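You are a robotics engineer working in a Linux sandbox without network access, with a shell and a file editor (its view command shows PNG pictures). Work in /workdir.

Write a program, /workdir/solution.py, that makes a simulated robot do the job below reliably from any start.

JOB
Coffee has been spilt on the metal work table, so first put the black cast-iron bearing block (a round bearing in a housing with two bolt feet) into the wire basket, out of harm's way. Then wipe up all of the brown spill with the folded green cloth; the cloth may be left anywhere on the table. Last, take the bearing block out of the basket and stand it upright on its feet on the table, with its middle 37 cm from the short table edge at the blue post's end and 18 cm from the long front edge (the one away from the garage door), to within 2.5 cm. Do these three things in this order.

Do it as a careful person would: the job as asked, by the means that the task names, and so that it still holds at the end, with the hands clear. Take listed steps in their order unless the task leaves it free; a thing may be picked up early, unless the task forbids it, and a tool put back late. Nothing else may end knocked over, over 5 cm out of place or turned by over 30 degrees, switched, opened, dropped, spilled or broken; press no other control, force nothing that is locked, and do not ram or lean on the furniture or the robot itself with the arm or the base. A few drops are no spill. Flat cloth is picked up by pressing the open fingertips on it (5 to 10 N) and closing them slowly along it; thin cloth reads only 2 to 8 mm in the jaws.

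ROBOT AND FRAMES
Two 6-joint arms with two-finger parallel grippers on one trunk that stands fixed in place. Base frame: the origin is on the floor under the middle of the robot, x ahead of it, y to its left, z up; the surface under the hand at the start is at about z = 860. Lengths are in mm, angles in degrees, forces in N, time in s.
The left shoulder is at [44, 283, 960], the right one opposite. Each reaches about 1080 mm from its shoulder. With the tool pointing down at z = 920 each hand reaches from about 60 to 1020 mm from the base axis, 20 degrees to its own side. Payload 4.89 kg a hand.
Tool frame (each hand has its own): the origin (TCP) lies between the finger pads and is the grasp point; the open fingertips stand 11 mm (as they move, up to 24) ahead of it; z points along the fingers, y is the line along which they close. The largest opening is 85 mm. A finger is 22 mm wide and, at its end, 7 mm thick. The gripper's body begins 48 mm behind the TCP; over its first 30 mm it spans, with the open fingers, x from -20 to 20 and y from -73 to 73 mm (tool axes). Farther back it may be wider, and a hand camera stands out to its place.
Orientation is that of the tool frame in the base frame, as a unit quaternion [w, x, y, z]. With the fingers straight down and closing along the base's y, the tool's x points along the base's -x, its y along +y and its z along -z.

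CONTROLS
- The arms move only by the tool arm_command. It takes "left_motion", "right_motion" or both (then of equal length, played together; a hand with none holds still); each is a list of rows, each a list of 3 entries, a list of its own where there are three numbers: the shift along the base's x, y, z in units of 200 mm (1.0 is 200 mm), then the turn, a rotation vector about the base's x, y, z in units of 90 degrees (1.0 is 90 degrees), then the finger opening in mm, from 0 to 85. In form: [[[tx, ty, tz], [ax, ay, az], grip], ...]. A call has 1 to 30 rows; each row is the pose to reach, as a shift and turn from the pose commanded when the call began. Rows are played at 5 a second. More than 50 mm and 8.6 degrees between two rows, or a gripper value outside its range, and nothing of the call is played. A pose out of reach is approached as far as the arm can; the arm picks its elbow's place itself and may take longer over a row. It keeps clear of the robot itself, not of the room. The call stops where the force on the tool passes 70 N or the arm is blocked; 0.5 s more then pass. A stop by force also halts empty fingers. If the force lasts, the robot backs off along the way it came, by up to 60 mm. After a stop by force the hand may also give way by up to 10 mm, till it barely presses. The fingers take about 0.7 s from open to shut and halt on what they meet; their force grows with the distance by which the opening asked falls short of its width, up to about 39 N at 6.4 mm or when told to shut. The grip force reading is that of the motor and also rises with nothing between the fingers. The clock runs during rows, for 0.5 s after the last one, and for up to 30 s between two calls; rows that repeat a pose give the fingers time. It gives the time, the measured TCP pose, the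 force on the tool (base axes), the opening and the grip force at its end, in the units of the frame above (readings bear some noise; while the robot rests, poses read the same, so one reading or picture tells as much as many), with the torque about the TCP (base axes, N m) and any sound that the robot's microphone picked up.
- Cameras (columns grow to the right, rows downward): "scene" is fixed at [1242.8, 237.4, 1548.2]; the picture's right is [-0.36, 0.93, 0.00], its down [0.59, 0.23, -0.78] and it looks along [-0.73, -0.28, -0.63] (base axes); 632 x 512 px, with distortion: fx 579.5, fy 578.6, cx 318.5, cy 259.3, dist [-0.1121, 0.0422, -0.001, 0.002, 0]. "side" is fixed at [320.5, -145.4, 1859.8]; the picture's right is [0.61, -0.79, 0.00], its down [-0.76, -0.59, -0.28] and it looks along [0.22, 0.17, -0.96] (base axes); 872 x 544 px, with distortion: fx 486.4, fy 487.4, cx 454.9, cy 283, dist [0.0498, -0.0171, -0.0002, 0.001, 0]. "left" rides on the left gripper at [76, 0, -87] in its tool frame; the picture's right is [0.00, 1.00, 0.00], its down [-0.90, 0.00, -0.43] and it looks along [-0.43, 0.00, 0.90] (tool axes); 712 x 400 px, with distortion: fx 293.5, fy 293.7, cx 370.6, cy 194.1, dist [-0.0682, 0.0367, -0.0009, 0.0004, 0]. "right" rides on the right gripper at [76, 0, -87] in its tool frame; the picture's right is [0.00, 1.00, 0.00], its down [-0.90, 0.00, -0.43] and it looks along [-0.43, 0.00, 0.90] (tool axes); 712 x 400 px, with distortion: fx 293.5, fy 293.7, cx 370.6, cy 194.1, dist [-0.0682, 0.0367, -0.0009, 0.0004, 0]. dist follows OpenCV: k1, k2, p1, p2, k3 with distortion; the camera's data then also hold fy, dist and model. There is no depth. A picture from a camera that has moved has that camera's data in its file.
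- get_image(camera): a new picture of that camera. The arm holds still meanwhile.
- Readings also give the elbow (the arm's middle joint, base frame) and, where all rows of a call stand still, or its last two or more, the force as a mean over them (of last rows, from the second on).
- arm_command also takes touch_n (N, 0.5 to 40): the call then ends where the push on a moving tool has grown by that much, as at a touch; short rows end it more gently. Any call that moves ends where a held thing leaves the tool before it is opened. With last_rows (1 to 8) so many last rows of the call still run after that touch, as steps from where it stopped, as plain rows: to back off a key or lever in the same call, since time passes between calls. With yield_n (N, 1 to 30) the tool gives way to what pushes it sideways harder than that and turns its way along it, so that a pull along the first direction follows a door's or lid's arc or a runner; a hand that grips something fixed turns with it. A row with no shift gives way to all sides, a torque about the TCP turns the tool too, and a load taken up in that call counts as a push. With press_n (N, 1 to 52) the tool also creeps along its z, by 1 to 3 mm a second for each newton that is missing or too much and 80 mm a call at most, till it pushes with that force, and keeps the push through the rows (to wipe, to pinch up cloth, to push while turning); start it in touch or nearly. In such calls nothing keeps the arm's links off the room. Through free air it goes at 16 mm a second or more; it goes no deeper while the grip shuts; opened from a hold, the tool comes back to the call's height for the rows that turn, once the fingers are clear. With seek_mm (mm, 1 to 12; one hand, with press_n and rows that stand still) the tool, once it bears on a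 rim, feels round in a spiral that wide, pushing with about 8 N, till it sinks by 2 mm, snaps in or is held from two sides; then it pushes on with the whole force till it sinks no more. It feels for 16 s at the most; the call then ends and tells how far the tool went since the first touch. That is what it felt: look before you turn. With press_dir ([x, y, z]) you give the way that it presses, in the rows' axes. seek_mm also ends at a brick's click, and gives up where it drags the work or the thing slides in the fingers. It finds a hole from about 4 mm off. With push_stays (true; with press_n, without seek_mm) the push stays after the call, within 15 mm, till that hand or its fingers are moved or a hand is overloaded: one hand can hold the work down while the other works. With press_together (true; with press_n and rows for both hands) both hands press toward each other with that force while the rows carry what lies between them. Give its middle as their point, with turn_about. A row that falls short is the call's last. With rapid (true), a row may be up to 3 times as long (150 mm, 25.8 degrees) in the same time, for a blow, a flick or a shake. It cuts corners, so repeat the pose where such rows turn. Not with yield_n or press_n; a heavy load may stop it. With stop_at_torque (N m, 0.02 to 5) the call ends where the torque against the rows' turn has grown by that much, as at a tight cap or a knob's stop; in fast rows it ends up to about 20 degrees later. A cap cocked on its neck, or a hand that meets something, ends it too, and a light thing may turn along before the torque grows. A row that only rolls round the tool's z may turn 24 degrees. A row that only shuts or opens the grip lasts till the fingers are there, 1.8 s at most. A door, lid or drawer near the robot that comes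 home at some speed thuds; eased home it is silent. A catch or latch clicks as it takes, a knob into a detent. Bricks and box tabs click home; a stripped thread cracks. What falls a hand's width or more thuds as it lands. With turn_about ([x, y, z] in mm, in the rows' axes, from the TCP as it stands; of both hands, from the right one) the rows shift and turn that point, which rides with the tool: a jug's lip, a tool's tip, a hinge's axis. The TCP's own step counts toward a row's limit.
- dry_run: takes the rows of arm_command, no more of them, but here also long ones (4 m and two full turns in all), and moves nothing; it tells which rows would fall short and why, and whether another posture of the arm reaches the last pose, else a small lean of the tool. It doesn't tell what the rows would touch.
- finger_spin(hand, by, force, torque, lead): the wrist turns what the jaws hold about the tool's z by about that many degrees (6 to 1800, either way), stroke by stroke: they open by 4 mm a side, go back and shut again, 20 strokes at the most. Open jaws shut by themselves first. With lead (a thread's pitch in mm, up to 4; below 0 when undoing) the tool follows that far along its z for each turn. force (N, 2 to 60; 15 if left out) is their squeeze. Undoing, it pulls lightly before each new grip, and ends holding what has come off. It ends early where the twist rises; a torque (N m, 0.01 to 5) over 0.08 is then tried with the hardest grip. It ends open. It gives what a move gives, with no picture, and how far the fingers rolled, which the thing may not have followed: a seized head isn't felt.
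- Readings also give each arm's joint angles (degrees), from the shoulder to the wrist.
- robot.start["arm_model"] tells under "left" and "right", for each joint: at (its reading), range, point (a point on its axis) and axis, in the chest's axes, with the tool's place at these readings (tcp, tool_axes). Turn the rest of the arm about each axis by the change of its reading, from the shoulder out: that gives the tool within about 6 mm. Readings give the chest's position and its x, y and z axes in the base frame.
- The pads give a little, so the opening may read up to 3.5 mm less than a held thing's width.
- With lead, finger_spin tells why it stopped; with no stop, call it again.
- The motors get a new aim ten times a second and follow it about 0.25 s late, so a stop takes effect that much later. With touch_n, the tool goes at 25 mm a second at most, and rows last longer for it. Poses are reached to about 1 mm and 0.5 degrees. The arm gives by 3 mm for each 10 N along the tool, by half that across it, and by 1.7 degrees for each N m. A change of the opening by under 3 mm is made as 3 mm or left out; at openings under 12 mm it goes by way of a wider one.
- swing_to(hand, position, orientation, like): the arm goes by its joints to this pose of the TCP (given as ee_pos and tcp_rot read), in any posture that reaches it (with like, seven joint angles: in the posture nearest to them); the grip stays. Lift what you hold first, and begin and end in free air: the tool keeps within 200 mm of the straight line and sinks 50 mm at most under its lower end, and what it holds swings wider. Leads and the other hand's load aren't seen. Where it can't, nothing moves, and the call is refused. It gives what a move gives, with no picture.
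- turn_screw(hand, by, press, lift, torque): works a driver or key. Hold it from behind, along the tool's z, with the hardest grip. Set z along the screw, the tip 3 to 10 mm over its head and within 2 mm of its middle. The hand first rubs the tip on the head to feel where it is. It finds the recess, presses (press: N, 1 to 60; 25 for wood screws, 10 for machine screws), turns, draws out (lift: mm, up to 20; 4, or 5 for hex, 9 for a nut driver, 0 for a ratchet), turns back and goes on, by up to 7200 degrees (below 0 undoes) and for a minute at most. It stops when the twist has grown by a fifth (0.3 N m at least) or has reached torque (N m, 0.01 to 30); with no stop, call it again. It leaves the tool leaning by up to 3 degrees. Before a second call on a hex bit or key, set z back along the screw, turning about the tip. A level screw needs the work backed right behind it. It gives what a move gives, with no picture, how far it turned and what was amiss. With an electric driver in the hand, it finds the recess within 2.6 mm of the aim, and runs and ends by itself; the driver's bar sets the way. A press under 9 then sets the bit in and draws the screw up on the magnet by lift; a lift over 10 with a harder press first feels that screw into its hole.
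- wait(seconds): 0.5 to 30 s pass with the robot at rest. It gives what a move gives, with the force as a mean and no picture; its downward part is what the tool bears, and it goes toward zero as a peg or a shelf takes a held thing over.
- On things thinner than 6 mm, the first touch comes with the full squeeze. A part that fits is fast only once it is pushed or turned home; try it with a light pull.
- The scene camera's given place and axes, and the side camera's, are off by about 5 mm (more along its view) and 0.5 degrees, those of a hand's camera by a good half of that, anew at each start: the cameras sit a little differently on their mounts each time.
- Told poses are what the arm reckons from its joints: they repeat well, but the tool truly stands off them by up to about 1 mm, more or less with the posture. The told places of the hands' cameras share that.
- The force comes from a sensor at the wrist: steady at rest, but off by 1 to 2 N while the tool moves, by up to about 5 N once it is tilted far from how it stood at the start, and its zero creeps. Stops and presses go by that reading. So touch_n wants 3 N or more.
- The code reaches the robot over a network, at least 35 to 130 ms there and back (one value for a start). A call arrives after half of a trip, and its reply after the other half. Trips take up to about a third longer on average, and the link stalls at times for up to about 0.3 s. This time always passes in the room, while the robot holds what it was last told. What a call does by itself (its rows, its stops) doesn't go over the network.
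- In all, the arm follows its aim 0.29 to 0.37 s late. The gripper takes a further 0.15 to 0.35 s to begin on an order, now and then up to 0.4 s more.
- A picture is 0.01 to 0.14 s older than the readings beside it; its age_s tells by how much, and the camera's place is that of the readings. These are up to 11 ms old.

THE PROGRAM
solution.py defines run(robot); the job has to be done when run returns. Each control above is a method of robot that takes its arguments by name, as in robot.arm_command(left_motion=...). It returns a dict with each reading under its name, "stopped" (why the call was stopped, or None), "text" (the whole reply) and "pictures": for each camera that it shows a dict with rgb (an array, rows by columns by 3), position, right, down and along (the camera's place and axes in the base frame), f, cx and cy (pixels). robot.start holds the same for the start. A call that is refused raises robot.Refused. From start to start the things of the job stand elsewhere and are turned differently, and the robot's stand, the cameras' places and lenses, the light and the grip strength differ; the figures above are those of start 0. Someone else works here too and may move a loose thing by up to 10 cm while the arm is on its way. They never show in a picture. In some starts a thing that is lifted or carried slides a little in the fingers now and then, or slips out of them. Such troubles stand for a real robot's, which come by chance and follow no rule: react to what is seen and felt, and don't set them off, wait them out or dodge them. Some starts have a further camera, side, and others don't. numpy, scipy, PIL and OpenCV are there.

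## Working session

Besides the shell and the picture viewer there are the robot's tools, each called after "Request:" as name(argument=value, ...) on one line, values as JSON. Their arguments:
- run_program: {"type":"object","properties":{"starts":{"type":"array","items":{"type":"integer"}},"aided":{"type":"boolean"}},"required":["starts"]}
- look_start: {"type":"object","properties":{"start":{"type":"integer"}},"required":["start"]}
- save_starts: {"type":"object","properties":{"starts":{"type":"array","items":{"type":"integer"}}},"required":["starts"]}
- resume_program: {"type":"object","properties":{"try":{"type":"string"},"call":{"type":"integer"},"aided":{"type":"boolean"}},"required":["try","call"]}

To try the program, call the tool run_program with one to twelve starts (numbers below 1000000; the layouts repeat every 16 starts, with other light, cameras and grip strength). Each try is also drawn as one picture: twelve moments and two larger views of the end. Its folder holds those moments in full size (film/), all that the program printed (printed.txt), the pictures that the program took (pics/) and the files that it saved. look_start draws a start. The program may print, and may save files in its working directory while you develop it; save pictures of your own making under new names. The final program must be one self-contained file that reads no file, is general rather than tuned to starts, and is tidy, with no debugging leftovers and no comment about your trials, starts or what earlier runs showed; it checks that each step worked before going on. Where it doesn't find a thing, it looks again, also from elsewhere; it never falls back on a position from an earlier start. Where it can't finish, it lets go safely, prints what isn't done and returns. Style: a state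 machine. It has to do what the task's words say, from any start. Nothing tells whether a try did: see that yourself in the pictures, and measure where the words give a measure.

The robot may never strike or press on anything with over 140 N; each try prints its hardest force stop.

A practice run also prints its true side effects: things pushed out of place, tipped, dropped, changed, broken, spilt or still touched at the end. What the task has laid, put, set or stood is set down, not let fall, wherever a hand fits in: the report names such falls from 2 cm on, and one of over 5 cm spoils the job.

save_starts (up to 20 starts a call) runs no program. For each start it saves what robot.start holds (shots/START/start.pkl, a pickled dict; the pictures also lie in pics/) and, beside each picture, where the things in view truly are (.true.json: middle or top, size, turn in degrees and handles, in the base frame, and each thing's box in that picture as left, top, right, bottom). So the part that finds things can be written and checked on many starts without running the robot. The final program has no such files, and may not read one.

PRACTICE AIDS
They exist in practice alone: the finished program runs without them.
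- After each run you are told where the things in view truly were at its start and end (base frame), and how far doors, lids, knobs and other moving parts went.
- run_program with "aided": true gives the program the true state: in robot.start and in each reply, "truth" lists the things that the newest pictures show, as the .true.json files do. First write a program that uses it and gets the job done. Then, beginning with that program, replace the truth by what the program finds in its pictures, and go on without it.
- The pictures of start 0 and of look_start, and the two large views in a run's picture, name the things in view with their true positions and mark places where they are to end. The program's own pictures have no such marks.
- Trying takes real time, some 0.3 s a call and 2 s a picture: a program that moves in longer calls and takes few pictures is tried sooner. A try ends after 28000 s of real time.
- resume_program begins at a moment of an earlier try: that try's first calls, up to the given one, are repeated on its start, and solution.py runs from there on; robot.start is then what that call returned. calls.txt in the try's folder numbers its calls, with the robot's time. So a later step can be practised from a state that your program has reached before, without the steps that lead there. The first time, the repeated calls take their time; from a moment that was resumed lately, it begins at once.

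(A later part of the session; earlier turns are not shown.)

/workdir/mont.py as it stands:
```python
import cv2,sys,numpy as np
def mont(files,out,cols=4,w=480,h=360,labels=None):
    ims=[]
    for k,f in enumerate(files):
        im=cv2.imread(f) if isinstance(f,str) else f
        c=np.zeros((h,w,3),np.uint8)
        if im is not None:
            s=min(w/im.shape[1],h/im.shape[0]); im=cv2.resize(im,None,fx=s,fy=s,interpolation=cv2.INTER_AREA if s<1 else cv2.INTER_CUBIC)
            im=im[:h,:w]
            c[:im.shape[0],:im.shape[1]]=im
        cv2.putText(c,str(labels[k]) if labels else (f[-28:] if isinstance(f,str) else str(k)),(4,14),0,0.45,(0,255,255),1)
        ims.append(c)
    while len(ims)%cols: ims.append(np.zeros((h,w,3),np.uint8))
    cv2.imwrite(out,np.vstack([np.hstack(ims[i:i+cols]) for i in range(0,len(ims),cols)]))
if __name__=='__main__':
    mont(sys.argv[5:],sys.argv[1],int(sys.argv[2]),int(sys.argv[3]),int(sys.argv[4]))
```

```bash
cd /workdir && cat src/d_plan.py
```

```text
# ---------------------------------------------------------------- the room

SPOT = np.array([180.0, -370.0, 0.0])
# Zones to keep out of at the back of the table, in its frame: least x, least y, greatest y, height.
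LID = (276, -855, -433, 26)
CROWD = [LID, (485, -855, -433, 55), (290, -1500, -855, 70), (366, -258, -166, 25), (365, -140, 0, 66),
         (468, -433, 0, 28), (540, -1500, 0, 220)]
BLOCK_ENDS = box([-55, 0, 55], [0], [-25])
BLOCK_BALLS = np.array([(x, y, -23, 10) for x in (-53, 53) for y in (-7, 7)]
                       + [(x, 0, -20, 13) for x in (-36, -12, 12, 36)]
                       + [(x, 0, z, 13) for x in (-17, 17) for z in (-3, 15)] + [(0, 0, 18, 13), (0, 8, 0, 13)], float)


def rectangle_gap(x, y, half):
    """Signed distance from a rectangle's border, below 0 inside."""
    dx, dy = np.abs(x) - half[0], np.abs(y) - half[1]
    return np.minimum(np.maximum(dx, dy), 0) + np.sqrt(np.maximum(dx, 0) ** 2 + np.maximum(dy, 0) ** 2)


def coordinates(frame, points):
    return np.moveaxis(to_local(frame, points).astype(np.float32), -1, 0)


def length(*parts):
    return np.sqrt(sum(part ** 2 for part in parts))


def zone_gap(zone, x, y, z=0.0):
    front, right, left, height = zone
    return length(np.maximum(front - x, 0), np.maximum(np.maximum(right - y, y - left), 0), np.maximum(z - height, 0))


class Room:
    """What has been found so far, and how much room it leaves."""

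    def __init__(self, table, basket, cloth):
        self.table, self.basket, self.cloth, self.spill = table, basket, cloth, np.zeros((0, 3))
        self.spot = apply(table, [SPOT])[0]

    def wall_gap(self, points):
        """Level distance from the basket's walls, below 0 inside."""
        x, y, _ = coordinates(self.basket, points)
        return rectangle_gap(x, y, BASKET_HALF)

    def ground(self, points):
        """The height of the table, the steel lid or the basket's floor under points."""
        floor = points[..., 2] - (coordinates(self.basket, points)[2] - BASKET_FLOOR) / self.basket[2, 2]
        on_lid = zone_gap(LID, *coordinates(self.table, points)[:2]) == 0
        return np.where(self.wall_gap(points) < 0, floor, TABLE_Z + LID[3] * on_lid)

    def edge_gap(self, points):
        """Level distance from the table's front and short edges, below 0 beyond them."""
        x, y, _ = coordinates(self.table, points)
        return np.minimum(x, -y)

    def crowd_gap(self, points):
        """Level distance from the crowded back of the table."""
        x, y, _ = coordinates(self.table, points)
        return np.minimum.reduce([zone_gap(zone, x, y) for zone in CROWD])

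    def cloth_gap(self, points):
        x, y, _ = coordinates(self.cloth, points)
        return rectangle_gap(x, y, CLOTH_HALF)

    def spill_gap(self, points):
        if len(self.spill) == 0:
            return np.full(points.shape[:-1], np.inf)
        centre = self.spill.mean(0)
        return length(*np.moveaxis(points - centre, -1, 0)[:2]) - np.linalg.norm(self.spill - centre, axis=1).max()

    def gap(self, points):
        """Distance from the basket's wires, the cloth and the things at the back of the table."""
        x, y, z = coordinates(self.basket, points)
        walls = length(rectangle_gap(x, y, BASKET_HALF), np.maximum(z - BASKET_RIM, 0)) - 3
        bail = length(rectangle_gap(x, np.maximum(z, 0), (BAIL_HALF - 20, BAIL_HEIGHT - 20)) - 20, y) - 4
        grip = length(np.maximum(np.abs(x) - 50, 0), y, z - BAIL_HEIGHT) - 8
        x, y, z = coordinates(self.table, points)
        cloth = length(np.maximum(self.cloth_gap(points), 0), np.maximum(z - CLOTH_HEIGHT, 0))
        return np.minimum.reduce([walls, bail, grip, cloth] + [zone_gap(zone, x, y, z) for zone in CROWD])

    def black_parts(self):
        """The bail's grip and the lid's seal, which could be taken for the block, as balls that hide things."""
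        front, right, left, height = LID
        grip = apply(self.basket, box(np.linspace(-48, 48, 13), [0], [BAIL_HEIGHT]))
        seal = np.vstack([box([front + 11], np.arange(left - 11, right, -10), [height / 2]),
                          box(np.arange(front + 11, 560, 10), [left - 11], [height / 2])])
        centres = np.vstack([grip, apply(self.table, seal)])
        return np.column_stack([centres, np.full(len(centres), 14.0)])

    def bare(self, points):
        """Those of the points that lie on the bare table."""
        return points[(self.cloth_gap(points) > 8) & (self.wall_gap(points) > 0) & (self.crowd_gap(points) > 5)]

    def in_basket(self, blocks):
        return self.wall_gap(apply(blocks, BLOCK_BALLS[:, :3])).max(-1) < 0

    def harbours(self, blocks):
        """Whether the block may be put down there for a while."""
        centres, ends = blocks[:, :3, 3], apply(blocks, BLOCK_ENDS)
        free = np.minimum.reduce([self.crowd_gap(ends), self.spill_gap(ends), self.cloth_gap(ends), self.wall_gap(ends)])
        return (free.min(1) > 25) & (self.edge_gap(centres) > 80) & (np.linalg.norm(centres - self.spot, axis=1) > 70)

    def block_room(self, blocks):
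        return (self.gap(apply(blocks, BLOCK_BALLS[:, :3])) - BLOCK_BALLS[:, 3]).min(-1)

    def hand_room(self, arm, tools, opening):
        """The least distance of hand and arm from anything; below 0 also where the arm can't reach."""
        spare, _, links = arm.solve(tools)
        room, reached = np.full(spare.shape, -50.0), spare > 10
        balls = np.vstack([finger_balls(opening), palm_balls(opening)])
        centres = np.concatenate([apply(tools[reached], balls[:, :3]), links[reached]], -2)
        radii = np.r_[balls[:, 3], np.full(links.shape[-2], ARM_RADIUS)]
        lowest = (centres[..., 2] - radii).min(-1) - self.ground(tools[reached][:, :3, 3])
        room[reached] = np.minimum((self.gap(centres) - radii).min(-1), 4 * lowest)
        return room


# ---------------------------------------------------------------- grasps

STANDOFF = 130.0


class Grasp:
    """A hand's hold on the block: the tool's pose in the block's frame, the width there and the opening to come with."""

    def __init__(self, hand, tool, width, opening):
        self.hand, self.tool, self.width, self.opening = hand, tool, width, opening


def grasp_pose(centre, closing, down, lean, depth):
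    """The tool with its jaws along one axis, leant about it away from a downward direction."""
    closing = np.array(closing, float)
    down = down - (down @ closing) * closing
    down /= np.linalg.norm(down)
    rotation = turn(-lean * closing) @ np.column_stack([np.cross(closing, down), closing, down])
    return backed(pose(centre, rotation), depth)


def stands(block, within=45):
    return block[2, 2] > np.cos(np.radians(within))


def lies(block):
    return abs(block[2, 1]) > np.cos(np.radians(45))


def levelled(block):
    """The rotation in which the block is carried: upright, or flat on the face that it lies on."""
    if lies(block):
        return turn(heading(block[:3, 0]) * UP) @ turn([ATTITUDES[1 if block[2, 1] > 0 else 2][0], 0, 0])
    return turn((heading(block[:3, 1]) - 90) * UP)


def grasps_of(block, leans):
    """Holds across the housing's faces or, on a lying block, from its sole to its crown."""
    down = -levelled(block)[2]
    if lies(block):
        up = np.sign(block[2, 1])
        return [Grasp(hand, grasp_pose([0, 9 * up, -1.5], [0, 0, side], down, lean, 4), 61, 82)
                for hand in HANDS for side in (-1, 1) for lean in leans]
    return [Grasp(hand, grasp_pose([0, 4.5, 0], [0, side, 0], down, lean, 8), 31, 48)
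            for hand in HANDS for side in (-1, 1) for lean in leans]


def access(room, arms, grasp, blocks):
    """The room that the open hand has on its way in to the block, and out again."""
    tools = blocks @ grasp.tool
    return np.min([room.hand_room(arms[grasp.hand], backed(tools, back), grasp.opening)
                   for back in np.linspace(0, STANDOFF, 9)], 0)


def righting_grasp(hand, block):
    """A hold on both sides of a lying block's round housing, half way between its upper face and its crown."""
    up = np.sign(block[2, 1])
    return Grasp(hand, grasp_pose([0, 10 * up, 14], [up, 0, 0], np.array([0, -up, -1.0]), 0, 0), 58, 80)


def righting_way(blocks):
    """The poses of lying blocks as they roll over the lower edge of their soles onto their feet."""
    up = np.sign(blocks[0, 2, 1])
    roll = np.degrees(np.arctan2(blocks[0, 2, 1], blocks[0, 2, 2]))
    edge = np.array([0, -16 * up, -BORE_HEIGHT])
    return [blocks @ pose(edge, turn([-share * roll, 0, 0])) @ pose(-edge) for share in np.linspace(0, 1, 7)]


def righting_room(room, arms, hand, blocks):
    """The room that a hand has for standing lying blocks up where they lie."""
    grasp, way = righting_grasp(hand, blocks[0]), righting_way(blocks)
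    free = [access(room, arms, grasp, way[0]), access(room, arms, grasp, way[-1]),
            room.block_room(way[-1]), room.edge_gap(way[-1][:, :3, 3]) - 45, room.wall_gap(blocks[:, :3, 3])]
    return np.min(free + [room.hand_room(arms[hand], step @ grasp.tool, grasp.width) for step in way[1:-1]], 0)


# ---------------------------------------------------------------- planning a carry

STEP, YAW_STEP = 16.0, 15.0
LIFTS = np.array([15.0, 29.0, 51.0, 73.0, 96.0, 112.0])
TURN_COST, LEG_COST, REGRASP_COST = 1.3, 60.0, 1500.0


def tightness(room, least, easy):
    """0 with ample room, 1 with the least that will do, infinite with less."""
    return np.where(room < least, np.inf, np.clip((easy - room) / (easy - least), 0, 1) ** 2)


def block_cost(room, blocks):
    """What each mm costs with the block there: the more, the worse a slip would end or the less room it has."""
    centres = blocks[:, :3, 3]
    ends = apply(blocks, BLOCK_ENDS)
    height = centres[:, 2] + (BLOCK_CORNERS @ blocks[0, 2, :3]).min() - room.ground(ends).max(1)
    walls, high = room.wall_gap(ends), np.clip((height - 15) / 50, 0, 1)
    inside = walls.max(1) < 0
    brink = np.clip(1 - room.edge_gap(centres) / (60 + 50 * high), 0, 2) ** 2
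    cost = 1 + 4 * high + 3 * (~inside & (walls.min(1) < 10)) + 25 * brink * ~inside
    cost += 2 * (room.spill_gap(ends).min(1) < 20) + 4 * (room.cloth_gap(ends).min(1) < 10)
    cost += 4 * high * (room.crowd_gap(ends).min(1) < 20) + 6 * tightness(room.block_room(blocks), 9, 22)
    return np.where(height < 10, np.inf, cost)


def hand_cost(room, arms, grasp, blocks):
    return 6 * tightness(room.hand_room(arms[grasp.hand], blocks @ grasp.tool, grasp.width), 6, 22)


def in_chunks(function, poses):
    return np.concatenate([np.zeros(0)] + [function(poses[k:k + 4000]) for k in range(0, len(poses), 4000)])


class CarryPlanner:
    """Searches a lattice of block poses, one layer for each grasp, for the safest way to where it should rest."""

    def __init__(self, room, arms, block, grasps, held=False):
        self.room, self.arms, self.block, self.grasps, self.held = room, arms, block, grasps, held
        frame = pose([*room.basket[:2, 3], TABLE_Z], turn(heading(room.basket[:3, 0]) * UP))
        steps = np.arange(-44, 45) * STEP
        places = level_grid(frame, steps, steps, TABLE_Z)
        x, y, _ = coordinates(room.table, places)
        wanted = np.array([to_local(room.table, point) for point in (block[:3, 3], frame[:3, 3], room.spot)])
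        cells = np.argwhere((x > -30) & (x < max(wanted[:, 0].max() + 20, 340))
                            & (y > wanted[:, 1].min() - 200) & (y < min(wanted[:, 1].max() + 110, 0)))
        yaws = np.arange(0, 360, YAW_STEP)
        level = levelled(block)
        turns = frame[:3, :3] @ turn((yaws - heading(level[:3, 0]))[:, None] * UP) @ level
        cell, lift, yaw = np.indices((len(cells), len(LIFTS), len(yaws))).reshape(3, -1)
        self.sole = -(BLOCK_CORNERS @ level[2]).min()
        poses = pose(places[tuple(cells[cell].T)] + (LIFTS[lift] + self.sole)[:, None] * UP, turns[yaw])
        cost = in_chunks(lambda part: block_cost(room, part), poses)
        free = np.isfinite(cost)
        self.poses, self.index = poses[free], np.column_stack([cells[cell], lift, yaw])[free]
        self.costs = [cost[free] + in_chunks(lambda part: hand_cost(room, arms, grasp, part), self.poses)
                      for grasp in grasps]

    def links(self):
        """Pairs of neighbouring poses and the distances between them."""
        turns = int(360 / YAW_STEP)
        numbers = np.full((*(self.index[:, :2].max(0) + 2), len(LIFTS) + 1, turns), -1)
        numbers[tuple(self.index.T)] = np.arange(len(self.index))
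        moves = [(x, y, 0, spin) for x, y in ((1, 0), (0, 1), (1, 1), (1, -1)) for spin in (-1, 0, 1)]
        pairs = []
        for move in moves + [(0, 0, 0, 1), (0, 0, 1, 0)]:
            x, y, lift, yaw = (self.index + move).T
            others = numbers[x, y, lift, yaw % turns]
            a = np.flatnonzero(others >= 0)
            shift = np.linalg.norm(self.poses[a, :3, 3] - self.poses[others[a], :3, 3], axis=1)
            pairs.append((a, others[a], np.hypot(shift, move[3] * YAW_STEP * TURN_COST)))
        return [np.concatenate(column) for column in zip(*pairs)]

    def lowered(self, poses):
        centres = poses[..., :3, 3]
        return shifted(poses, (self.room.ground(centres) + self.sole - centres[..., 2])[..., None] * UP)

    def rest_cost(self, grasp, rests):
        room = np.minimum(access(self.room, self.arms, grasp, rests), self.room.block_room(rests) - 3)
        return 600 * tightness(room, 6, 20)

    def start_links(self, grasp, cost):
        """Lattice poses that the block can be brought to first, and at what cost."""
        start = pose(self.block[:3, 3], levelled(self.block))
        ease = 0 if self.held else 600 * tightness(access(self.room, self.arms, grasp, self.block[None])[0], 2, 16)
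        offsets = self.poses[:, :3, 3] - start[:3, 3]
        aside, rise = length(*offsets.T[:2]), offsets[:, 2]
        near = np.flatnonzero((aside < 2.5 * STEP) & (rise > (-12 if self.held else 5)) & np.isfinite(cost))
        turned = np.linalg.norm(turn_between(start, self.poses[near]), axis=1) if len(near) else near
        effort = ease + 20 * aside[near] + 10 * turned + 8 * np.abs(rise[near])
        return near[turned < 32], effort[turned < 32]

    def plan(self, goal_cost):
        """The first grasp and the block's way with it, or None if there is no way.

        goal_cost tells for resting poses what it costs to end there. Other grasps may take over on the way.
        """
        room, count = self.room, len(self.poses)
        a, b, lengths = self.links()
        low = np.flatnonzero(self.poses[:, 2, 3] - self.lowered(self.poses)[:, 2, 3] < 23)
        rests = self.lowered(self.poses[low])
        wish = goal_cost(rests)
        relay = room.harbours(rests) & (self.index[low, :2].sum(1) % 2 == 0) & (len(self.grasps) > 1)
        stations = len(self.grasps) * count + np.arange(len(low))
        source = len(self.grasps) * count + len(low)
        edges, ends = [], []
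        for layer, (grasp, cost) in enumerate(zip(self.grasps, self.costs)):
            first = layer * count
            rest = np.full(len(low), np.inf)
            useful = (relay | np.isfinite(wish)) & np.isfinite(cost[low])
            rest[useful] = in_chunks(lambda part: self.rest_cost(grasp, part), rests[useful])
            near, effort = self.start_links(grasp, cost)
            edges += [(first + a, first + b, lengths * (cost[a] + cost[b]) / 2),
                      (stations[relay], first + low[relay], rest[relay] + REGRASP_COST / 2),
                      (np.full(len(near), source), first + near, effort + 1e5)]
            ends.append((first + low, rest + wish))
        tails, heads, weights = [np.concatenate(column) for column in zip(*edges)]
        keep = np.isfinite(weights)
        graph = coo_matrix((weights[keep], (tails[keep], heads[keep])), shape=(source + 1,) * 2)
        totals, before = dijkstra(graph.tocsr(), directed=False, indices=source, return_predecessors=True)
        goals, extras = [np.concatenate(column) for column in zip(*ends)]
        if len(goals) == 0 or np.isinf(totals[goals] + extras).all():
            return None
        chain = [goals[np.argmin(totals[goals] + extras)]]
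        while before[chain[0]] != source:
            chain.insert(0, before[chain[0]])
        layer = chain[0] // count
        legs = next((k for k, node in enumerate(chain) if node // count != layer), len(chain))
        return self.grasps[layer], self.poses[np.array(chain[:legs]) % count]

    def straightened(self, grasp, way):
        """The cheapest choice of corners out of a way's poses."""
        totals, before = [0.0], [0]
        for end in range(1, len(way)):
            legs = [between(way[start], way[end], 7.0, 4.0) for start in range(end)]
            poses = np.concatenate(legs)
            costs = block_cost(self.room, poses) + hand_cost(self.room, self.arms, grasp, poses)
            means = [part.mean() for part in np.split(costs, np.cumsum([len(leg) for leg in legs])[:-1])]
            means[-1] = min(means[-1], 50.0)
            options = [totals[start] + LEG_COST + means[start] * (1 + np.hypot(
                distance(way[start], way[end]), TURN_COST * angle(way[start], way[end]))) for start in range(end)]
            totals.append(min(options))
            before.append(int(np.argmin(options)))
        corners = [len(way) - 1]
        while corners[0]:
            corners.insert(0, before[corners[0]])
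        return [way[k] for k in corners]


# ---------------------------------------------------------------- planning an empty hand's way

def free_way(room, arm, start, target, opening, block, trail):
    """Corners of a short way for an empty hand that keeps clear of things, or None."""
    nodes = [start, target] + list(trail)
    for end in (start, target):
        nodes += [backed(end, 70), backed(end, 150)]
        nodes += [shifted(end, (height - end[2, 3]) * UP) for height in (1130, 1200) if height > end[2, 3]]
    for x, y in ((480, arm.base[1] / 2), (650, arm.base[1] / 4)):
        nodes.append(pose([x, y, 1190], tool_turn(heading([x, y] - arm.base[:2]), 15)))

    def clearance(tools):
        free = room.hand_room(arm, tools, opening)
        if block is None:
            return free
        return np.minimum(free, np.linalg.norm(tools[:, :3, 3] - block[:3, 3], axis=1) - 85)

    rooms = clearance(np.array(nodes))
    lengths = np.zeros((len(nodes), len(nodes)))
    for i, j in zip(*np.triu_indices(len(nodes), 1)):
        least = clearance(between(nodes[i], nodes[j], 10.0, 4.0)).min()
        if least >= min(12, rooms[i] - 2 if i < 2 else 12, rooms[j] - 2 if j < 2 else 12):
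            span = np.hypot(distance(nodes[i], nodes[j]), 3 * angle(nodes[i], nodes[j]))
            lengths[i, j] = 100 + span * (1 + 2 * np.clip(1 - least / 45, 0, 2))
    totals, before = dijkstra(lengths, directed=False, indices=1, return_predecessors=True)
    if np.isinf(totals[0]):
        return None
    way = [before[0]]
    while way[-1] != 1:
        way.append(before[way[-1]])
    return [nodes[k] for k in way]
```

```bash
cd /workdir && cat src/c_find.py src/b_view.py
```

```text
# ---------------------------------------------------------------- the table

def line_evidence(view, frame, offsets, stations):
    """For lines across a frame's x axis, on the table's level: how far each stands out along its length."""
    colour, seen = view.from_above(view.colour, level_grid(frame, offsets, stations, TABLE_Z))
    stretches = (len(offsets), -1, 20)
    strength = np.linalg.norm(np.gradient(colour.reshape(*stretches, 3).mean(2), axis=0), axis=-1)
    beside = ndimage.convolve1d(strength, np.r_[1, 1, np.zeros(7), 1, 1] / 4, axis=0)
    seen = ndimage.minimum_filter1d(seen.reshape(stretches).all(2), 11, axis=0, mode="constant")
    standing = np.clip((strength - beside) / (strength + beside + 0.01), -0.7, 0.7) * seen
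    mean = standing.sum(1) / np.maximum(seen.sum(1), 1)
    return np.maximum(0.7 * ndimage.maximum_filter1d(mean, 5) + 0.3 * mean, 0.02), seen.sum(1) >= 5


def find_edge(views, frames, offsets, stations):
    """The line on which the views agree best, as a frame on it, or None."""
    scores = np.zeros((len(frames), len(offsets)))
    for k, frame in enumerate(frames):
        evidence, seen = np.moveaxis([line_evidence(view, frame, offsets, stations) for view in views], 1, 0)
        count = seen.sum(0)
        scores[k] = (count >= 2) * np.prod(np.where(seen, evidence, 1), 0) ** (1 / np.maximum(count, 1))
    k, i = np.unravel_index(scores.argmax(), scores.shape)
    return frames[k] @ pose([offsets[i], 0, 0]) if scores[k, i] > 0.3 else None


def find_table(views):
    """The table's frame: at its front left corner, x into the table, y out past the short edge."""
    frames = [pose(TABLE_Z * UP, turn(yaw * UP)) for yaw in np.arange(-6, 6.1, 0.5)]
    front = find_edge(views, frames, np.arange(240, 700, 2.0), np.arange(-520, 280, 2.0))
    if front is None:
        return None
    quarter = pose(rotation=turn(90 * UP))
    end = find_edge(views, [front @ quarter], np.arange(100, 700, 2.0), np.arange(-400, 0, 2.0))
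    return None if end is None else end @ quarter.T


# ---------------------------------------------------------------- the bearing block
# Its frame: at the middle of the bore, x along the feet, y toward the jutting inner ring, z up.

BORE_HEIGHT = 32.0
FOOT = (-29.5, -17.5)
BLOCK_PARTS = [np.vstack([box([side * 37.5, side * 57.5], [-16, 16], FOOT), box([side * 29], [-10.5, 10.5], FOOT),
                          box([side * 61.5], [-12.5, 12.5], FOOT)]) for side in (-1, 1)]
BLOCK_PARTS += [np.vstack([drum(30, [-10.5, 10.5]), box([-35, 35], [-10.5, 10.5], [FOOT[0], -20])]),
                drum(10.5, [0, 19.5]) + UP]
BLOCK_CORNERS = np.vstack(BLOCK_PARTS + [box([-59, 59], [-14, 14], [-BORE_HEIGHT])])
BLOCK_INSIDE = np.vstack([box([-52, -38, -24, -8, 8, 24, 38, 52], [0], [-24]), box([-20, 20], [0], [-8, 8]),
                          box([-10, 0, 10], [0], [20])])
NIPPLE = np.array([[-24.0, 0.0, 24.0]])
ATTITUDES = [(0, 0), (97, 0), (-81, 0), (45, 0), (-45, 0), (0, 30), (0, -30), (90, 30), (-90, 30)]


def resting(place, rotation, level):
    """The block, turned like that, with its lowest point on a level."""
    return pose([place[0], place[1], level - (BLOCK_CORNERS @ rotation[2]).min()], rotation)


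def block_likeness(views, frames, width):
    """Scores poses by the block's darkness and by its dark outline, away from the bright grease nipple."""
    total = 0.0
    for view in views:
        points, normals = outline(view, frames[0], BLOCK_PARTS, 4.0)
        nipple = apply(frames[0], NIPPLE)
        apart = np.linalg.norm(view.project(apply(frames[0], points)) - view.project(nipple), axis=1)
        dull = (apart > 12 * view.scale(nipple[0])) | (view.scale(nipple[0]) < view.scale(frames[0, :3, 3]))
        marks = points[dull], normals[dull]
        pixels = view.project(apply(frames, BLOCK_INSIDE))
        dark, seen = np.clip((view.usual - sample(view.tone, pixels) - 0.3) / 0.6, -1, 1), sample(view.clear, pixels)
        total += 0.75 * contrast(view, view.tone, frames, marks, max(width, 2.0), 1.0)
        total += 0.25 * np.sum(dark * seen, 1) / np.maximum(seen.sum(1), len(BLOCK_INSIDE) / 2)
    return total / len(views)


def settle_block(views, frame, level):
    """Refines a pose of the block as it rests on a level, trying the ring on both of its sides."""
    def judge(frames, width):
        gap = apply(frames, BLOCK_CORNERS)[..., 2].min(1) - level
        tilt = np.degrees(np.arccos(np.clip(frames[:, 2, 2], -1, 1)))
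        return block_likeness(views, frames, width) - 0.01 * np.abs(gap) - 0.004 * np.minimum(tilt, 8)

    fits = [refine(resting(frame[:3, 3], frame[:3, :3] @ turn(flip * UP), level), judge, (4, 4, 2, 5, 5, 5))
            for flip in (0, 180)]
    return max(fits, key=lambda fit: fit[1])


def search_block(views, spot, level):
    """The best pose of the block about a spot, whether it stands, lies or leans, and its score."""
    shifts, rough = lattice(24, 6), []
    for roll, pitch in ATTITUDES:
        for yaw in range(0, 360, 15):
            rotation = turn(yaw * UP) @ turn([0, pitch, 0]) @ turn([roll, 0, 0])
            frames = shifted(resting(spot, rotation, level), shifts)
            scores = block_likeness(views, frames, 5.0)
            rough.append((frames[scores.argmax()], scores.max(), (roll, pitch)))
    rough.sort(key=lambda guess: -guess[1])
    chosen = rough[:3] + [next(guess for guess in rough if guess[2] == attitude) for attitude in ATTITUDES[:3]]
    return max((settle_block(views, guess[0], level) for guess in chosen), key=lambda fit: fit[1])


def held_block(view, tool, block):
    """The block between the fingers, where it can only slide and turn in the pads' plane, and seldom does."""
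    start = np.linalg.inv(tool) @ block

    def judge(frames, width):
        slide = np.linalg.norm(frames[:, :3, 3] - start[:3, 3], axis=1)
        twist = np.linalg.norm(turn_between(start, frames), axis=1)
        return block_likeness([view], tool @ frames, width) - 0.01 * np.minimum(np.hypot(slide, twist), 12)

    fits = [refine(shifted(start, [0, 0, out]), judge, (spread, 0, spread, 0, 1.5 * spread, 0))
            for out, spread in ((0, 1.5), (6, 6))]
    frame, score = max(fits, key=lambda fit: fit[1])
    return tool @ frame, score


def dark_spots(views, grid, most):
    """Places of the grid (4 mm wide) that are dark over some width in the views that see them."""
    tones, seen = np.moveaxis([view.from_above(view.usual - view.tone, grid) for view in views], 1, 0)
    dark = ndimage.gaussian_filter(np.sum(np.clip(tones, 0, 1) * seen, 0) / np.maximum(seen.sum(0), 1), 3.5)
    peaks = (dark == ndimage.maximum_filter(dark, 9)) & (dark > 0.4)
    return grid[peaks][np.argsort(-dark[peaks])[:most]]


# ---------------------------------------------------------------- the basket
# Its frame: on the table under its middle, x along the bail.

BASKET_HALF = np.array([124.0, 84.0])
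BASKET_FLOOR, BASKET_RIM, BAIL_HEIGHT, BAIL_HALF = 14.0, 71.0, 192.0, 127.0
BASKET_BODY = box([-127, 127], [-87, 87], [BASKET_FLOOR - 2, BASKET_RIM + 1])
BASKET_GRIP = drum(8, [-50, 50])[:, [1, 0, 2]] + BAIL_HEIGHT * UP


def basket_judge(views):
    """Scores poses by the bail's black grip and by the outline of the wire mesh; it stands about upright."""
    def judge(frames, width):
        total = 0.0
        for view in views:
            grip = outline(view, frames[0], [BASKET_GRIP], 4.0)
            body = outline(view, frames[0], [BASKET_BODY], 7.0)
            total += 0.4 * contrast(view, view.tone, frames, grip, np.clip(width, 2.0, 6.0), 0.8)
            total += 0.6 * contrast(view, view.calm, frames, body, max(width, 4.0), 0.8)
        tilt = np.degrees(np.arccos(np.clip(frames[:, 2, 2], -1, 1)))
        return total / len(views) - 0.006 * tilt - 0.003 * np.abs(frames[:, 2, 3] - TABLE_Z)
    return judge


def settle_basket(views, frame, spread=1.0):
    judge = basket_judge(views)
    upright = pose([*frame[:2, 3], TABLE_Z], turn(heading(frame[:3, 0]) * UP))
    rough, _ = refine(upright, judge, spread * np.array([6, 6, 0, 0, 0, 3]), 6)
    return refine(rough, judge, (3, 3, 2, 1.2, 1.2, 1), 10)


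def find_basket(views, table):
    """The basket's pose and score, starting from dark bars at the height of its bail."""
    grid = level_grid(table, np.arange(-60, 420, 3.0), np.arange(-1150, 0, 3.0), TABLE_Z + BAIL_HEIGHT)
    tones, seen = np.moveaxis([view.from_above(view.usual - view.tone, grid) for view in views], 1, 0)
    dark = (np.sum(np.clip(tones, 0, 0.8) * seen, 0) / np.maximum(seen.sum(0), 1)).astype(np.float32)
    offsets = level_grid(np.eye(4), np.arange(-66, 67, 3.0), np.arange(-66, 67, 3.0), 0)
    yaws, responses = np.arange(0, 180, 7.5), []
    for yaw in yaws:
        along, across, _ = np.moveaxis(np.abs(offsets @ turn(yaw * UP)), -1, 0)
        bar, around = (along < 48) & (across < 7), (along < 64) & (across < 20) & ((along > 54) | (across > 11))
        responses.append(cv2.filter2D(dark, -1, bar / bar.sum() - around / around.sum()))
    best = np.max(responses, 0)
    peaks = np.argwhere(best == ndimage.maximum_filter(best, 15))
    fits = []
    for i, j in peaks[np.argsort(-best[tuple(peaks.T)])[:8]]:
        frame = pose(grid[i, j], table[:3, :3] @ turn(yaws[np.argmax(responses, 0)[i, j]] * UP))
        fits.append(settle_basket([view for view in views if view.sees(grid[i, j])] or views, frame))
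    return max(fits, key=lambda fit: fit[1])


# ---------------------------------------------------------------- the cloth and the spill

CLOTH_HALF, CLOTH_HEIGHT = np.array([82.0, 82.0]), 20.0
CLOTH_BODY = box([-77, 77], [-77, 77], [3, 17])


def find_cloth(view, table):
    """The pose of the largest green patch, taken as a square pad, or None."""
    grid = level_grid(table, np.arange(-100, 520, 3.0), np.arange(-1000, 100, 3.0), TABLE_Z + 15)
    pale, seen = view.from_above(view.pale, grid)
    patches = blobs(seen & (pale < np.median(view.pale) - 0.25), 700)
    if not patches:
        return None
    centre, _, yaw = cv2.minAreaRect(grid[patches[0]][:, :2].astype(np.float32))

    def judge(frames, width):
        return contrast(view, view.pale, frames, outline(view, frames[0], [CLOTH_BODY], 8.0), max(width, 5.0), 0.4)

    frame, score = refine(pose([*centre, TABLE_Z], turn(yaw * UP)), judge, (15, 15, 0, 0, 0, 6))
    return frame if score > 0.4 else None


def find_spill(view, table):
    """The brown points on the free front of the table."""
    grid = level_grid(table, np.arange(8, 330, 2.0), np.arange(-800, -8, 2.0), TABLE_Z)
    colour, seen = view.from_above(view.colour, grid)
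    if not seen.any():
        return np.zeros((0, 3))
    tint = colour - np.median(colour[seen], 0)
    brown = seen & (tint[..., 0] - tint[..., 2] > 0.25) & (tint[..., 0] - tint[..., 1] > 0.08)
    return grid[np.any([np.zeros_like(brown)] + blobs(brown, 4), 0)]
# ---------------------------------------------------------------- pictures

def sample(image, pixels, outside=0.0):
    """The image's values at (column, row) places."""
    flat = pixels.reshape(-1, 2).astype(np.float32)
    padded = np.resize(flat, (len(flat) // 1024 + 1, 1024, 2))
    values = cv2.remap(image, padded, None, cv2.INTER_LINEAR, borderValue=(outside,) * 3)
    return values.reshape((-1,) + image.shape[2:])[:len(flat)].reshape(pixels.shape[:-1] + image.shape[2:])


class View:
    """One picture with its camera, and a mask of the pixels that nothing known hides."""

    def __init__(self, picture, correction=(0, 0, 0)):
        self.place = np.array(picture["position"], float) + correction
        self.axes = np.array([picture["right"], picture["down"], picture["along"]], float)
        self.focal = np.array([picture["f"], picture.get("fy", picture["f"])])
        self.centre = np.array([picture["cx"], picture["cy"]])
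        self.dist = np.array(picture.get("dist", np.zeros(5)), float)
        rgb = cv2.GaussianBlur(picture["rgb"].astype(np.float32), (0, 0), 0.6)
        self.colour = np.log(rgb + 12.0)
        self.tone = np.log(rgb.mean(2) + 12.0)
        self.usual = float(np.percentile(self.tone, 68))
        # Low where the picture is green, and low where it is full of fine lines.
        self.pale = self.colour @ np.float32([0.5, -1, 0.5])
        detail = np.abs(self.tone - cv2.GaussianBlur(self.tone, (0, 0), 1.6))
        self.calm = -np.log(cv2.GaussianBlur(detail, (0, 0), 1.2) + 0.012)
        self.clear = np.pad(np.ones_like(self.tone[2:-2, 2:-2]), 2)

    def behind(self, balls):
        """The same view with all that these balls (x, y, z, radius) hide masked out."""
        rows, columns = self.tone.shape
        coarse = np.stack(np.meshgrid(np.arange(1.5, columns, 4), np.arange(1.5, rows, 4)), -1)
        offsets = balls[:, :3] - self.place
        depth = self.rays(coarse) @ offsets.T
        hidden = (depth > 0) & (np.sum(offsets ** 2, 1) - depth ** 2 < balls[:, 3] ** 2)
        view = copy.copy(self)
        view.clear = self.clear * cv2.resize((~hidden.any(-1)).astype(np.float32), (columns, rows))
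        return view

    def project(self, points):
        local = (np.asarray(points, float) - self.place) @ self.axes.T
        flat = np.clip(local[..., :2] / np.maximum(local[..., 2:], 1e-3), -3, 3)
        x, y = flat[..., 0], flat[..., 1]
        k1, k2, p1, p2, k3 = self.dist
        square = np.minimum(x * x + y * y, 2.2)
        gain = 1 + square * (k1 + square * (k2 + square * k3))
        bent = np.stack([x * gain + 2 * p1 * x * y + p2 * (square + 2 * x * x),
                         y * gain + 2 * p2 * x * y + p1 * (square + 2 * y * y)], -1)
        return bent * self.focal + self.centre

    def rays(self, pixels):
        flat = (np.asarray(pixels, float).reshape(-1, 1, 2) - self.centre) / self.focal
        straight = cv2.undistortPoints(flat, np.eye(3), self.dist)[:, 0]
        rays = np.column_stack([straight, np.ones(len(straight))]) @ self.axes
        return (rays / np.linalg.norm(rays, axis=1, keepdims=True)).reshape(np.shape(pixels)[:-1] + (3,))

    def sees(self, points):
        return sample(self.clear, self.project(points)) > 0.9

    def scale(self, point):
        """Pixels to the mm at a point."""
        return float(self.focal[0] / max((point - self.place) @ self.axes[2], 30.0))

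    def from_above(self, image, grid):
        """The image's values at the grid's points, and which of these are in sight."""
        pixels = self.project(grid)
        return sample(image, pixels), sample(self.clear, pixels) > 0.9


def level_grid(frame, xs, ys, z):
    """Points on a level plane, indexed [x, y], in the axes of a frame that lies on the table."""
    x, y = np.meshgrid(xs, ys, indexing="ij")
    return apply(frame, np.stack([x, y, np.full(x.shape, z - frame[2, 3])], -1))


def blobs(mask, least):
    """The masks of connected patches of at least so many cells, the largest first."""
    labels, _ = ndimage.label(mask)
    sizes = np.bincount(labels.ravel())
    return [labels == k for k in np.argsort(-sizes) if k and sizes[k] >= least]


# ---------------------------------------------------------------- fitting shapes to pictures

def box(xs, ys, zs):
    return np.array([(x, y, z) for x in xs for y in ys for z in zs], float)


def lattice(reach, step, zs=(0,)):
    """Shifts on a square grid, the shortest first."""
    steps = np.arange(-reach, reach + 0.1, step)
    shifts = box(steps, steps, zs)
    return shifts[np.argsort(np.linalg.norm(shifts, axis=1), kind="stable")]


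def drum(radius, ys):
    """Corners of a cylinder about the y axis."""
    around = np.radians(np.arange(0, 360, 15))
    return np.array([(radius * np.cos(a), y, radius * np.sin(a)) for a in around for y in ys])


def outline(view, frame, parts, spacing):
    """Points on the outline of a body made of convex parts, and the outline's normals in the picture."""
    points, pixels, normals, hulls = [], [], [], []
    for part in parts:
        flat = view.project(apply(frame, part))
        order = cv2.convexHull(flat.astype(np.float32), returnPoints=False)[:, 0]
        ends, flat_ends = part[np.r_[order, order[0]]], flat[np.r_[order, order[0]]]
        sides = np.diff(flat_ends, axis=0)
        lengths = np.linalg.norm(sides, axis=1) + 1e-6
        outward = sides[:, ::-1] * [1, -1] / lengths[:, None]
        run = np.r_[0, np.cumsum(lengths)]
        marks = np.arange(0, min(run[-1], 3000), spacing * view.scale(frame[:3, 3]))
        side = np.searchsorted(run, marks, "right") - 1
        share = ((marks - run[side]) / lengths[side])[:, None]
        points.append(ends[side] + share * (ends[side + 1] - ends[side]))
        pixels.append(flat_ends[side] + share * sides[side])
        normals.append(outward[side])
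        hulls.append((outward, np.sum(outward * flat_ends[:-1], 1)))
    points, pixels, normals = np.vstack(points), np.vstack(pixels), np.vstack(normals)
    free = np.all([((pixels + normals) @ outward.T - levels).max(1) > 0 for outward, levels in hulls], 0)
    return points[free], normals[free]


def contrast(view, image, frames, marks, width, cap):
    """For each frame: how much lower the image is inside the outline than outside, from -1 to 1."""
    points, normals = marks
    pixels = view.project(apply(frames, points))
    step = normals * max(1.5, width * view.scale(frames[0, :3, 3]))
    seen = sample(view.clear, pixels + step) > 0.9
    rise = np.clip((sample(image, pixels + step) - sample(image, pixels - step)) / cap, -1, 1)
    return np.sum(rise * seen, 1) / np.maximum(seen.sum(1), 0.6 * len(points) + 1)


def refine(frame, judge, spread, rounds=10):
    """Improves a pose by drawing ever closer variants of it. spread: base axes' shifts, then turns."""
    chance, spread = np.random.default_rng(0), np.array(spread, float)
    for _ in range(rounds):
        steps = chance.standard_normal((120, 6)) * spread
        steps = np.vstack([np.zeros(6), steps, -steps])
        scores = judge(varied(frame, steps), 0.6 * spread[:3].max())
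        best = steps[np.argsort(-scores)[:16]]
        frame = varied(frame, best.mean(0))
        spread = 0.45 * spread + 0.55 * best.std(0)
    return frame, float(judge(frame[None], 2.0)[0])


def varied(frame, steps):
    return pose(frame[:3, 3] + steps[..., :3], turn(steps[..., 3:]) @ frame[:3, :3])


def mount_error(picture, tool, opening):
    """How far a hand's camera sits off its told place, in the tool's axes, from where it sees the finger pads."""
    view = View(picture)
    end = tip_reach(opening) - 3
    pads = [box([-11, 11], [side * opening / 2], [end - 36, end]) for side in (-1, 1)]

    def judge(frames, width):
        marks = outline(view, tool @ frames[0], pads, 2.0)
        return contrast(view, view.tone, tool @ frames, marks, np.clip(width / 2, 0.8, 1.5), 0.5)

    frames = pose(lattice(9, 1.5, np.arange(-12, 13, 2)))
    frame, score = refine(frames[judge(frames, 3.0).argmax()], judge, (1, 1, 1.5, 0, 0, 0), 5)
    return -frame[:3, 3] if score > 0.55 else None
```

```bash
cd /workdir && cat src/a_base.py; cat lg.sh summ.py tv.py tp.py; ls runs
```

```text
"""Stow the bearing block in the basket, wipe up the coffee, then stand the block on its spot.

The job runs as a state machine (class Job). Things are found by fitting models of their shapes
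to the camera pictures, and the block's way is planned around the basket's walls and bail.
Lengths are in mm, angles in degrees, poses are 4 x 4 matrices in the base frame.
"""
import copy

import cv2
import numpy as np
from scipy import ndimage
from scipy.sparse import coo_matrix
from scipy.sparse.csgraph import dijkstra
from scipy.spatial.transform import Rotation

HANDS = ("right", "left")
UP = np.array([0.0, 0.0, 1.0])
TABLE_Z = 860.0


# ---------------------------------------------------------------- poses

def turn(vector):
    """Rotation matrix (or matrices) of a rotation vector in degrees."""
    return Rotation.from_rotvec(np.array(vector, float), degrees=True).as_matrix()


def turn_between(a, b):
    """Rotation vector, in the base's axes, that takes pose a's orientation to pose b's."""
    change = b[..., :3, :3] @ np.swapaxes(a[..., :3, :3], -1, -2)
    return Rotation.from_matrix(change).as_rotvec(degrees=True)


def pose(position=(0, 0, 0), rotation=np.eye(3)):
    position, rotation = np.asarray(position, float), np.asarray(rotation, float)
    out = np.zeros(np.broadcast_shapes(position.shape[:-1], rotation.shape[:-2]) + (4, 4))
    out[..., :3, :3], out[..., :3, 3], out[..., 3, 3] = rotation, position, 1.0
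    return out


def apply(frame, points):
    return np.asarray(points, float) @ np.swapaxes(frame[..., :3, :3], -1, -2) + frame[..., None, :3, 3]


def to_local(frame, points):
    return (np.asarray(points, float) - frame[:3, 3]) @ frame[:3, :3]


def shifted(frame, offset):
    return pose(frame[..., :3, 3] + offset, frame[..., :3, :3])


def backed(tool, distance):
    """The tool drawn back along its fingers."""
    return shifted(tool, -distance * tool[..., :3, 2])


def distance(a, b):
    return float(np.linalg.norm(a[:3, 3] - b[:3, 3]))


def angle(a, b):
    return float(np.linalg.norm(turn_between(a, b)))


def heading(vector):
    return float(np.degrees(np.arctan2(vector[1], vector[0])))


def between(a, b, step, turn_step):
    """Poses on the straight way from a (left out) to b."""
    count = int(max(1, np.ceil(distance(a, b) / step), np.ceil(angle(a, b) / turn_step)))
    share = np.arange(1, count + 1)[:, None] / count
    return pose(a[:3, 3] + share * (b[:3, 3] - a[:3, 3]), turn(share * turn_between(a, b)) @ a[:3, :3])


def along_way(poses, step=8.0, turn_step=4.0):
    """Closely spaced poses through the given ones."""
    legs = [between(a, b, step, turn_step) for a, b in zip(poses[:-1], poses[1:])]
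    return np.concatenate([np.array(poses[:1])] + legs)


def tool_turn(yaw, lean):
    """Fingers down, then leant so that they point toward the heading yaw, the camera trailing."""
    return turn(yaw * UP) @ turn([0, -lean, 0]) @ np.diag([-1.0, 1.0, -1.0])


# ---------------------------------------------------------------- the robot's body

def tip_reach(opening):
    """How far the fingertips stand ahead of the TCP."""
    return float(np.sqrt(57.5 ** 2 - (opening / 2 - 5.5) ** 2) - 33.0)


def finger_balls(opening):
    """The two finger pads as balls (x, y, z, radius) in the tool frame."""
    tip = tip_reach(opening)
    return np.array([(x, side * (opening / 2 + 4), tip - back, 5.0)
                     for side in (-1, 1) for x in (-6, 6) for back in (5, 15, 26)])


def palm_balls(opening):
    """The rest of the hand as balls; the camera's own comes last."""
    tip, half, balls = tip_reach(opening), opening / 2, []
    for side in (-1, 1):
        knuckle, crank = np.array([half + 22, tip - 50]), np.array([55 + 0.08 * opening, -64 - 0.2 * opening])
        balls += [(0, side * (half + 11), tip - 36, 11), (0, side * 22, -70, 20), (0, side * 30, -92, 20)]
        balls += [(0, side * y, z, 13) for y, z in np.linspace(knuckle, crank, 3)]
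        balls += [(x, side * y, z, 10) for x in (-9, 9)
                  for y, z in np.linspace([half + 7, tip - 47], [half / 2 + 10, -54], 2)]
        balls += [(-41, side * 6, z, 15) for z in (-96, -110)]
    balls += [(0, 0, z, 39) for z in (-128, -155, -185, -215)] + [(0, 0, -255, 48), (0, 0, -69, 21), (0, 0, -95, 24)]
    return np.array(balls + [(52, 0, -116, 9), (66, 0, -111, 9), (86, 0, -100, 19)], float)


class Arm:
    """Closed-form kinematics of one arm with its elbow up, from the robot's own arm model."""

    def __init__(self, start, hand):
        model = start["arm_model"][hand]
        points, across = np.array(model["point"]), np.array(model["axis"][1])
        tcp, fingers = np.array(model["tcp"]), np.array(model["tool_axes"][2])

        def in_plane(a, b):
            return np.linalg.norm(np.cross(b - a, across))

        self.base = points[0] + start["chest position"]
        self.upper, self.fore = in_plane(points[1], points[3]), in_plane(points[3], points[4])
        self.offset = float((points[0] - points[5]) @ across)
        self.tool = float((tcp - points[5]) @ fingers)
        self.link = float(np.linalg.norm(tcp - self.tool * fingers - points[5]))
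        self.roll_limit = min(abs(limit) for limit in model["range"][6])

    def solve(self, tools):
        """For tool poses: the reach to spare (below 0 if a joint is at its end), the wrist's roll, arm balls."""
        fingers = tools[..., :3, 2]
        wrist = tools[..., :3, 3] - self.tool * fingers
        ray = wrist - self.base
        radius = np.maximum(np.hypot(ray[..., 0], ray[..., 1]), 200.0)
        swing = np.arctan2(ray[..., 1], ray[..., 0]) + np.arcsin(self.offset / radius)
        ahead = np.stack([np.cos(swing), np.sin(swing), 0 * swing], -1)
        across = np.cross(UP, ahead)
        link = np.cross(across, fingers)
        bend = np.linalg.norm(link, axis=-1)
        link = link / np.maximum(bend, 1e-6)[..., None]
        joint = wrist + self.link * link
        out, high = np.sum((joint - self.base) * ahead, -1), joint[..., 2] - self.base[2]
        span = np.hypot(out, high)
        roll = np.degrees(np.arctan2(np.sum(tools[..., :3, 1] * link, -1), np.sum(tools[..., :3, 0] * link, -1)))
        spare = np.minimum.reduce([self.upper + self.fore - span, span - 230, out - 120,
                                   4 * (self.roll_limit - 8 - np.abs(roll)), 200 * (bend - 0.4)])
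        cosine = (span ** 2 + self.upper ** 2 - self.fore ** 2) / (2 * span * self.upper)
        lift = (np.arctan2(high, out) + np.arccos(np.clip(cosine, -1, 1)))[..., None]
        elbow = self.base + self.upper * (np.cos(lift) * ahead + np.sin(lift) * UP)
        end = joint + self.offset * across
        centres = [joint, (joint + end) / 2] + [end + share * (elbow - end) for share in np.linspace(0, 1, 6)]
        return spare, roll, np.stack(centres, -2)


ARM_RADIUS = 50.0
CAMERA_AT = np.array([76.0, 0.0, -87.0])
CAMERA_TILT = 25.5


def camera_pose(place, yaw, pitch):
    """The tool pose that puts its camera at a place, looking pitch degrees ahead of straight down."""
    rotation = tool_turn(yaw, pitch - CAMERA_TILT)
    return pose(np.asarray(place, float) - rotation @ CAMERA_AT, rotation)


def aimed_pose(target, far, yaw, pitch):
    """The tool pose whose camera looks at a target from that far."""
    sight = turn(yaw * UP) @ turn([0, -pitch, 0]) @ -UP
    return camera_pose(target - far * sight, yaw, pitch)


#!/bin/bash
# lg.sh run from to : compact log
sed -n "${2},${3}p" runs/$1/log.txt | sed -E 's/ wire  \[[^]]*\] y[-0-9.]+ t[0-9]+//; s/ folde \[[^]]*\] y[-0-9.]+ t[0-9]+//; s/^ +/ /; s/stopped in row ([0-9]+) \((left|right) hand\):/STOP\1/' | awk '/^== survey/{s=1;print;next} /^==/{s=0} !(s && (/search_block/||/^ t[0-9]/||/^ look/))' | cut -c1-170
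import sys,glob,re
for d in sorted(glob.glob(f'/workdir/runs/{sys.argv[1]}_*'),key=lambda d:int(d.split('start')[1])):
    t=open(d+'/log.txt').read()
    st=re.findall(r'^== (\w+) \(task (\d)',t,re.M); o=[];k=None
    for n,a in st:
        if a!=k: o.append('|'); k=a
        o.append({'survey':'S','locate':'L','choose':'c','pick':'p','carry':'>','put_down':'d','let_go':'g','wipe':'W','inspect':'i','finish':'F','replan':'R','stand_up':'U','recover':'!','give_up':'X'}[n])
    sc=lambda n:[float(x) for x in re.findall(n+r' .* (-?\d\.\d\d)$',t,re.M)]
    m=lambda n:'%.2f'%min(sc(n)) if sc(n) else '-'
    ex=[l for l in t.split('\n') if re.match(r'(\w+: |Trace|\w+Error|HOOK)',l)]
    print(d.split('/')[-1],''.join(o),'min settle',m('settle_block'),'held',m('held_block'),'bask',m('settle_basket'),*ex[:6])
import pickle,numpy as np,cv2,glob,time
from mont import mont
for f in sorted(glob.glob('src/[a-f]_*.py')): exec(open(f).read())
def tool_of(st,h):
    q=st[h+'_tcp_rot']; return pose(st[h+'_ee_pos'],Rotation.from_quat(list(q[1:])+list(q[:1])).as_matrix())
def balls_of(st,start,cam):
    out=[]
    for h in HANDS:
        T=tool_of(st,h); w=min(85,max(0,st[h+'_gripper_width']))
        b=np.vstack([finger_balls(w),palm_balls(w)])
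        if h==cam: b=b[b[:,0]<45]
        out.append(np.column_stack([apply(T,b[:,:3]),b[:,3]+(5 if h==cam else 15)]))
        c=Arm(start,h).solve(T)[2]
        out.append(np.column_stack([c,np.full(len(c),65.)]))
    return np.vstack(out)
S=(18,19,20,22,23,27,31,41)
def data(s):
    d=pickle.load(open(f'runs/009_start{s}/data.pkl','rb'))
    E={h:np.median([mount_error(v['pic'],tool_of(v['state'],h),85) for v in list(d['shots'].values())[:4] if v['cam']==h],0) for h in HANDS}
    V={t:View(v['pic'],tool_of(v['state'],v['cam'])[:3,:3]@E[v['cam']] if v['cam'] in E else (0,0,0)).behind(balls_of(v['state'],d['start'],v['cam'])) for t,v in d['shots'].items()}
    for t in V: V[t].rgb=d['shots'][t]['pic']['rgb']
    tr={}
    for v in d['shots'].values():
        for t in v['truth']: tr[t['name']]=t
    return V,tr,d

def L(run,n):
    d=pickle.load(open(glob.glob(f'runs/{run}*')[0]+'/L%03d.pkl'%n,'rb')); p=d['pic']; p['rgb']=cv2.imdecode(p['rgb'],1)
    v=View(p).behind(d['balls']); v.rgb=p['rgb']; v.d=d; v.pic=p
    if d['room']: v.room=Room.__new__(Room); v.room.__dict__.update(d['room'])
    return v
def draw(v,frames=(),parts=None,gam=0.7,k=1):
    im=cv2.resize((255*(v.rgb[...,::-1]/255.)**gam).astype(np.uint8),None,fx=k,fy=k,interpolation=cv2.INTER_CUBIC)
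    for F,c in zip(frames,((0,0,255),(0,255,0),(255,0,0))):
        if F is None: continue
        for q in v.project(apply(F,outline(v,F,parts or BLOCK_PARTS,3)[0])): cv2.circle(im,(int((q[0]+.5)*k),int((q[1]+.5)*k)),1,c,-1)
    return im
def true_block(v):
    t=v.d['truth'].get('black')
    if t is None: return None
    F=pose(np.array(t['centre'],float)-[0,0,1],turn(t['yaw']*UP))
    G=[F,F@pose(rotation=turn(180*UP))]
    return G[int(np.argmax([block_likeness([v],g[None],2.0)[0] for g in G]))]
import pickle,json,glob,time,sys
for f in sorted(glob.glob('src/[a-f]_*.py')): exec(open(f).read())
def layout(i):
    s=pickle.load(open(f'shots/{i}/start.pkl','rb')); th={}
    for f in glob.glob(f'shots/{i}/pics/*.true.json'):
        for t in json.load(open(f))['things']: th[t['name'][:5]+('_top' if 'top' in t else '')]=t
    st=th['table_top']['top']; table=pose([st[0]-135,st[1]+784,860])
    b=th['wire ']; basket=pose([*b['centre'][:2],860],turn((b['yaw']+90)*UP))
    c=th['folde']; cloth=pose([*c['centre'][:2],860],turn(c['yaw']*UP))
    k=th['black']; block=pose([*k['centre'][:2],892],turn(90*UP))
    room=Room(table,basket,cloth)
    room.spill=apply(table,[[160+45*np.cos(a),-314+45*np.sin(a),0] for a in np.arange(0,6.3,0.3)])
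    class R: start=s; Refused=KeyError
    j=Job(R); j.room=room; j.block=block; j.surveyed=True
    return j
def show(j,quiet=False):
    room,g,way=j.room,j.grasp,j.way; D=along_way(way)
    if not quiet: print('    ',g.hand,'acc %.0f hand %.0f block %.0f edge %.0f'%(access(room,j.body.arms,g,j.block[None])[0],room.hand_room(j.body.arms[g.hand],D@g.tool,g.width).min(),room.block_room(D).min(),room.edge_gap(D[:,:3,3]).min()),
      ' '.join('(%d,%d,%d|%d)'%(*to_local(room.table,w[:3,3])[:2],w[2,3]-892,heading((w@g.tool)[:3,2])) for w in way))
    w=way[-1]; j.block=resting(w[:3,3],w[:3,:3],j.ground(w[:3,3])); j.set_down=True
def play_out(j,quiet=False):
    n=0
    for _ in range(7):
        try: st=j.choose().__name__
        except Setback as e: return 'FAIL task %d after %d'%(j.task,n)
        if st=='wipe': j.task=STAND; j.room.spill=j.room.spill[:0]; j.room.cloth[:3,3]=apply(j.room.table,[[170,-115,0]])[0]
        elif st=='finish': return 'ok %d'%n
        elif j.righting:
            j.block=righting_way(j.block[None])[-1][0]; n+=1
            if not quiet: print('     right',j.grasp.hand)
        else: show(j,quiet); n+=1
    return 'LOOP'
if __name__=='__main__':
  for i in map(int,sys.argv[1:]):
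    j=layout(i); room=j.room; t0=time.time()
    print(i,'basket',np.round(to_local(room.table,room.basket[:3,3])[:2]),round(heading(room.basket[:3,0])%180),'table',room.table[:2,3])
    print('    ',play_out(j),'%.0f s'%(time.time()-t0))
002_start0
003_start0
004_start0
005_start15
005_start5
006_start5
007_start0
007_start5
008_start14
009_start18
009_start19
009_start20
009_start22
009_start23
009_start27
009_start31
009_start41
010_start15
011_start0
011_start1
011_start5
011_start6
012_start0
012_start34
012_start42
012_start43
012_start44
012_start45
012_start5
012_start6
```

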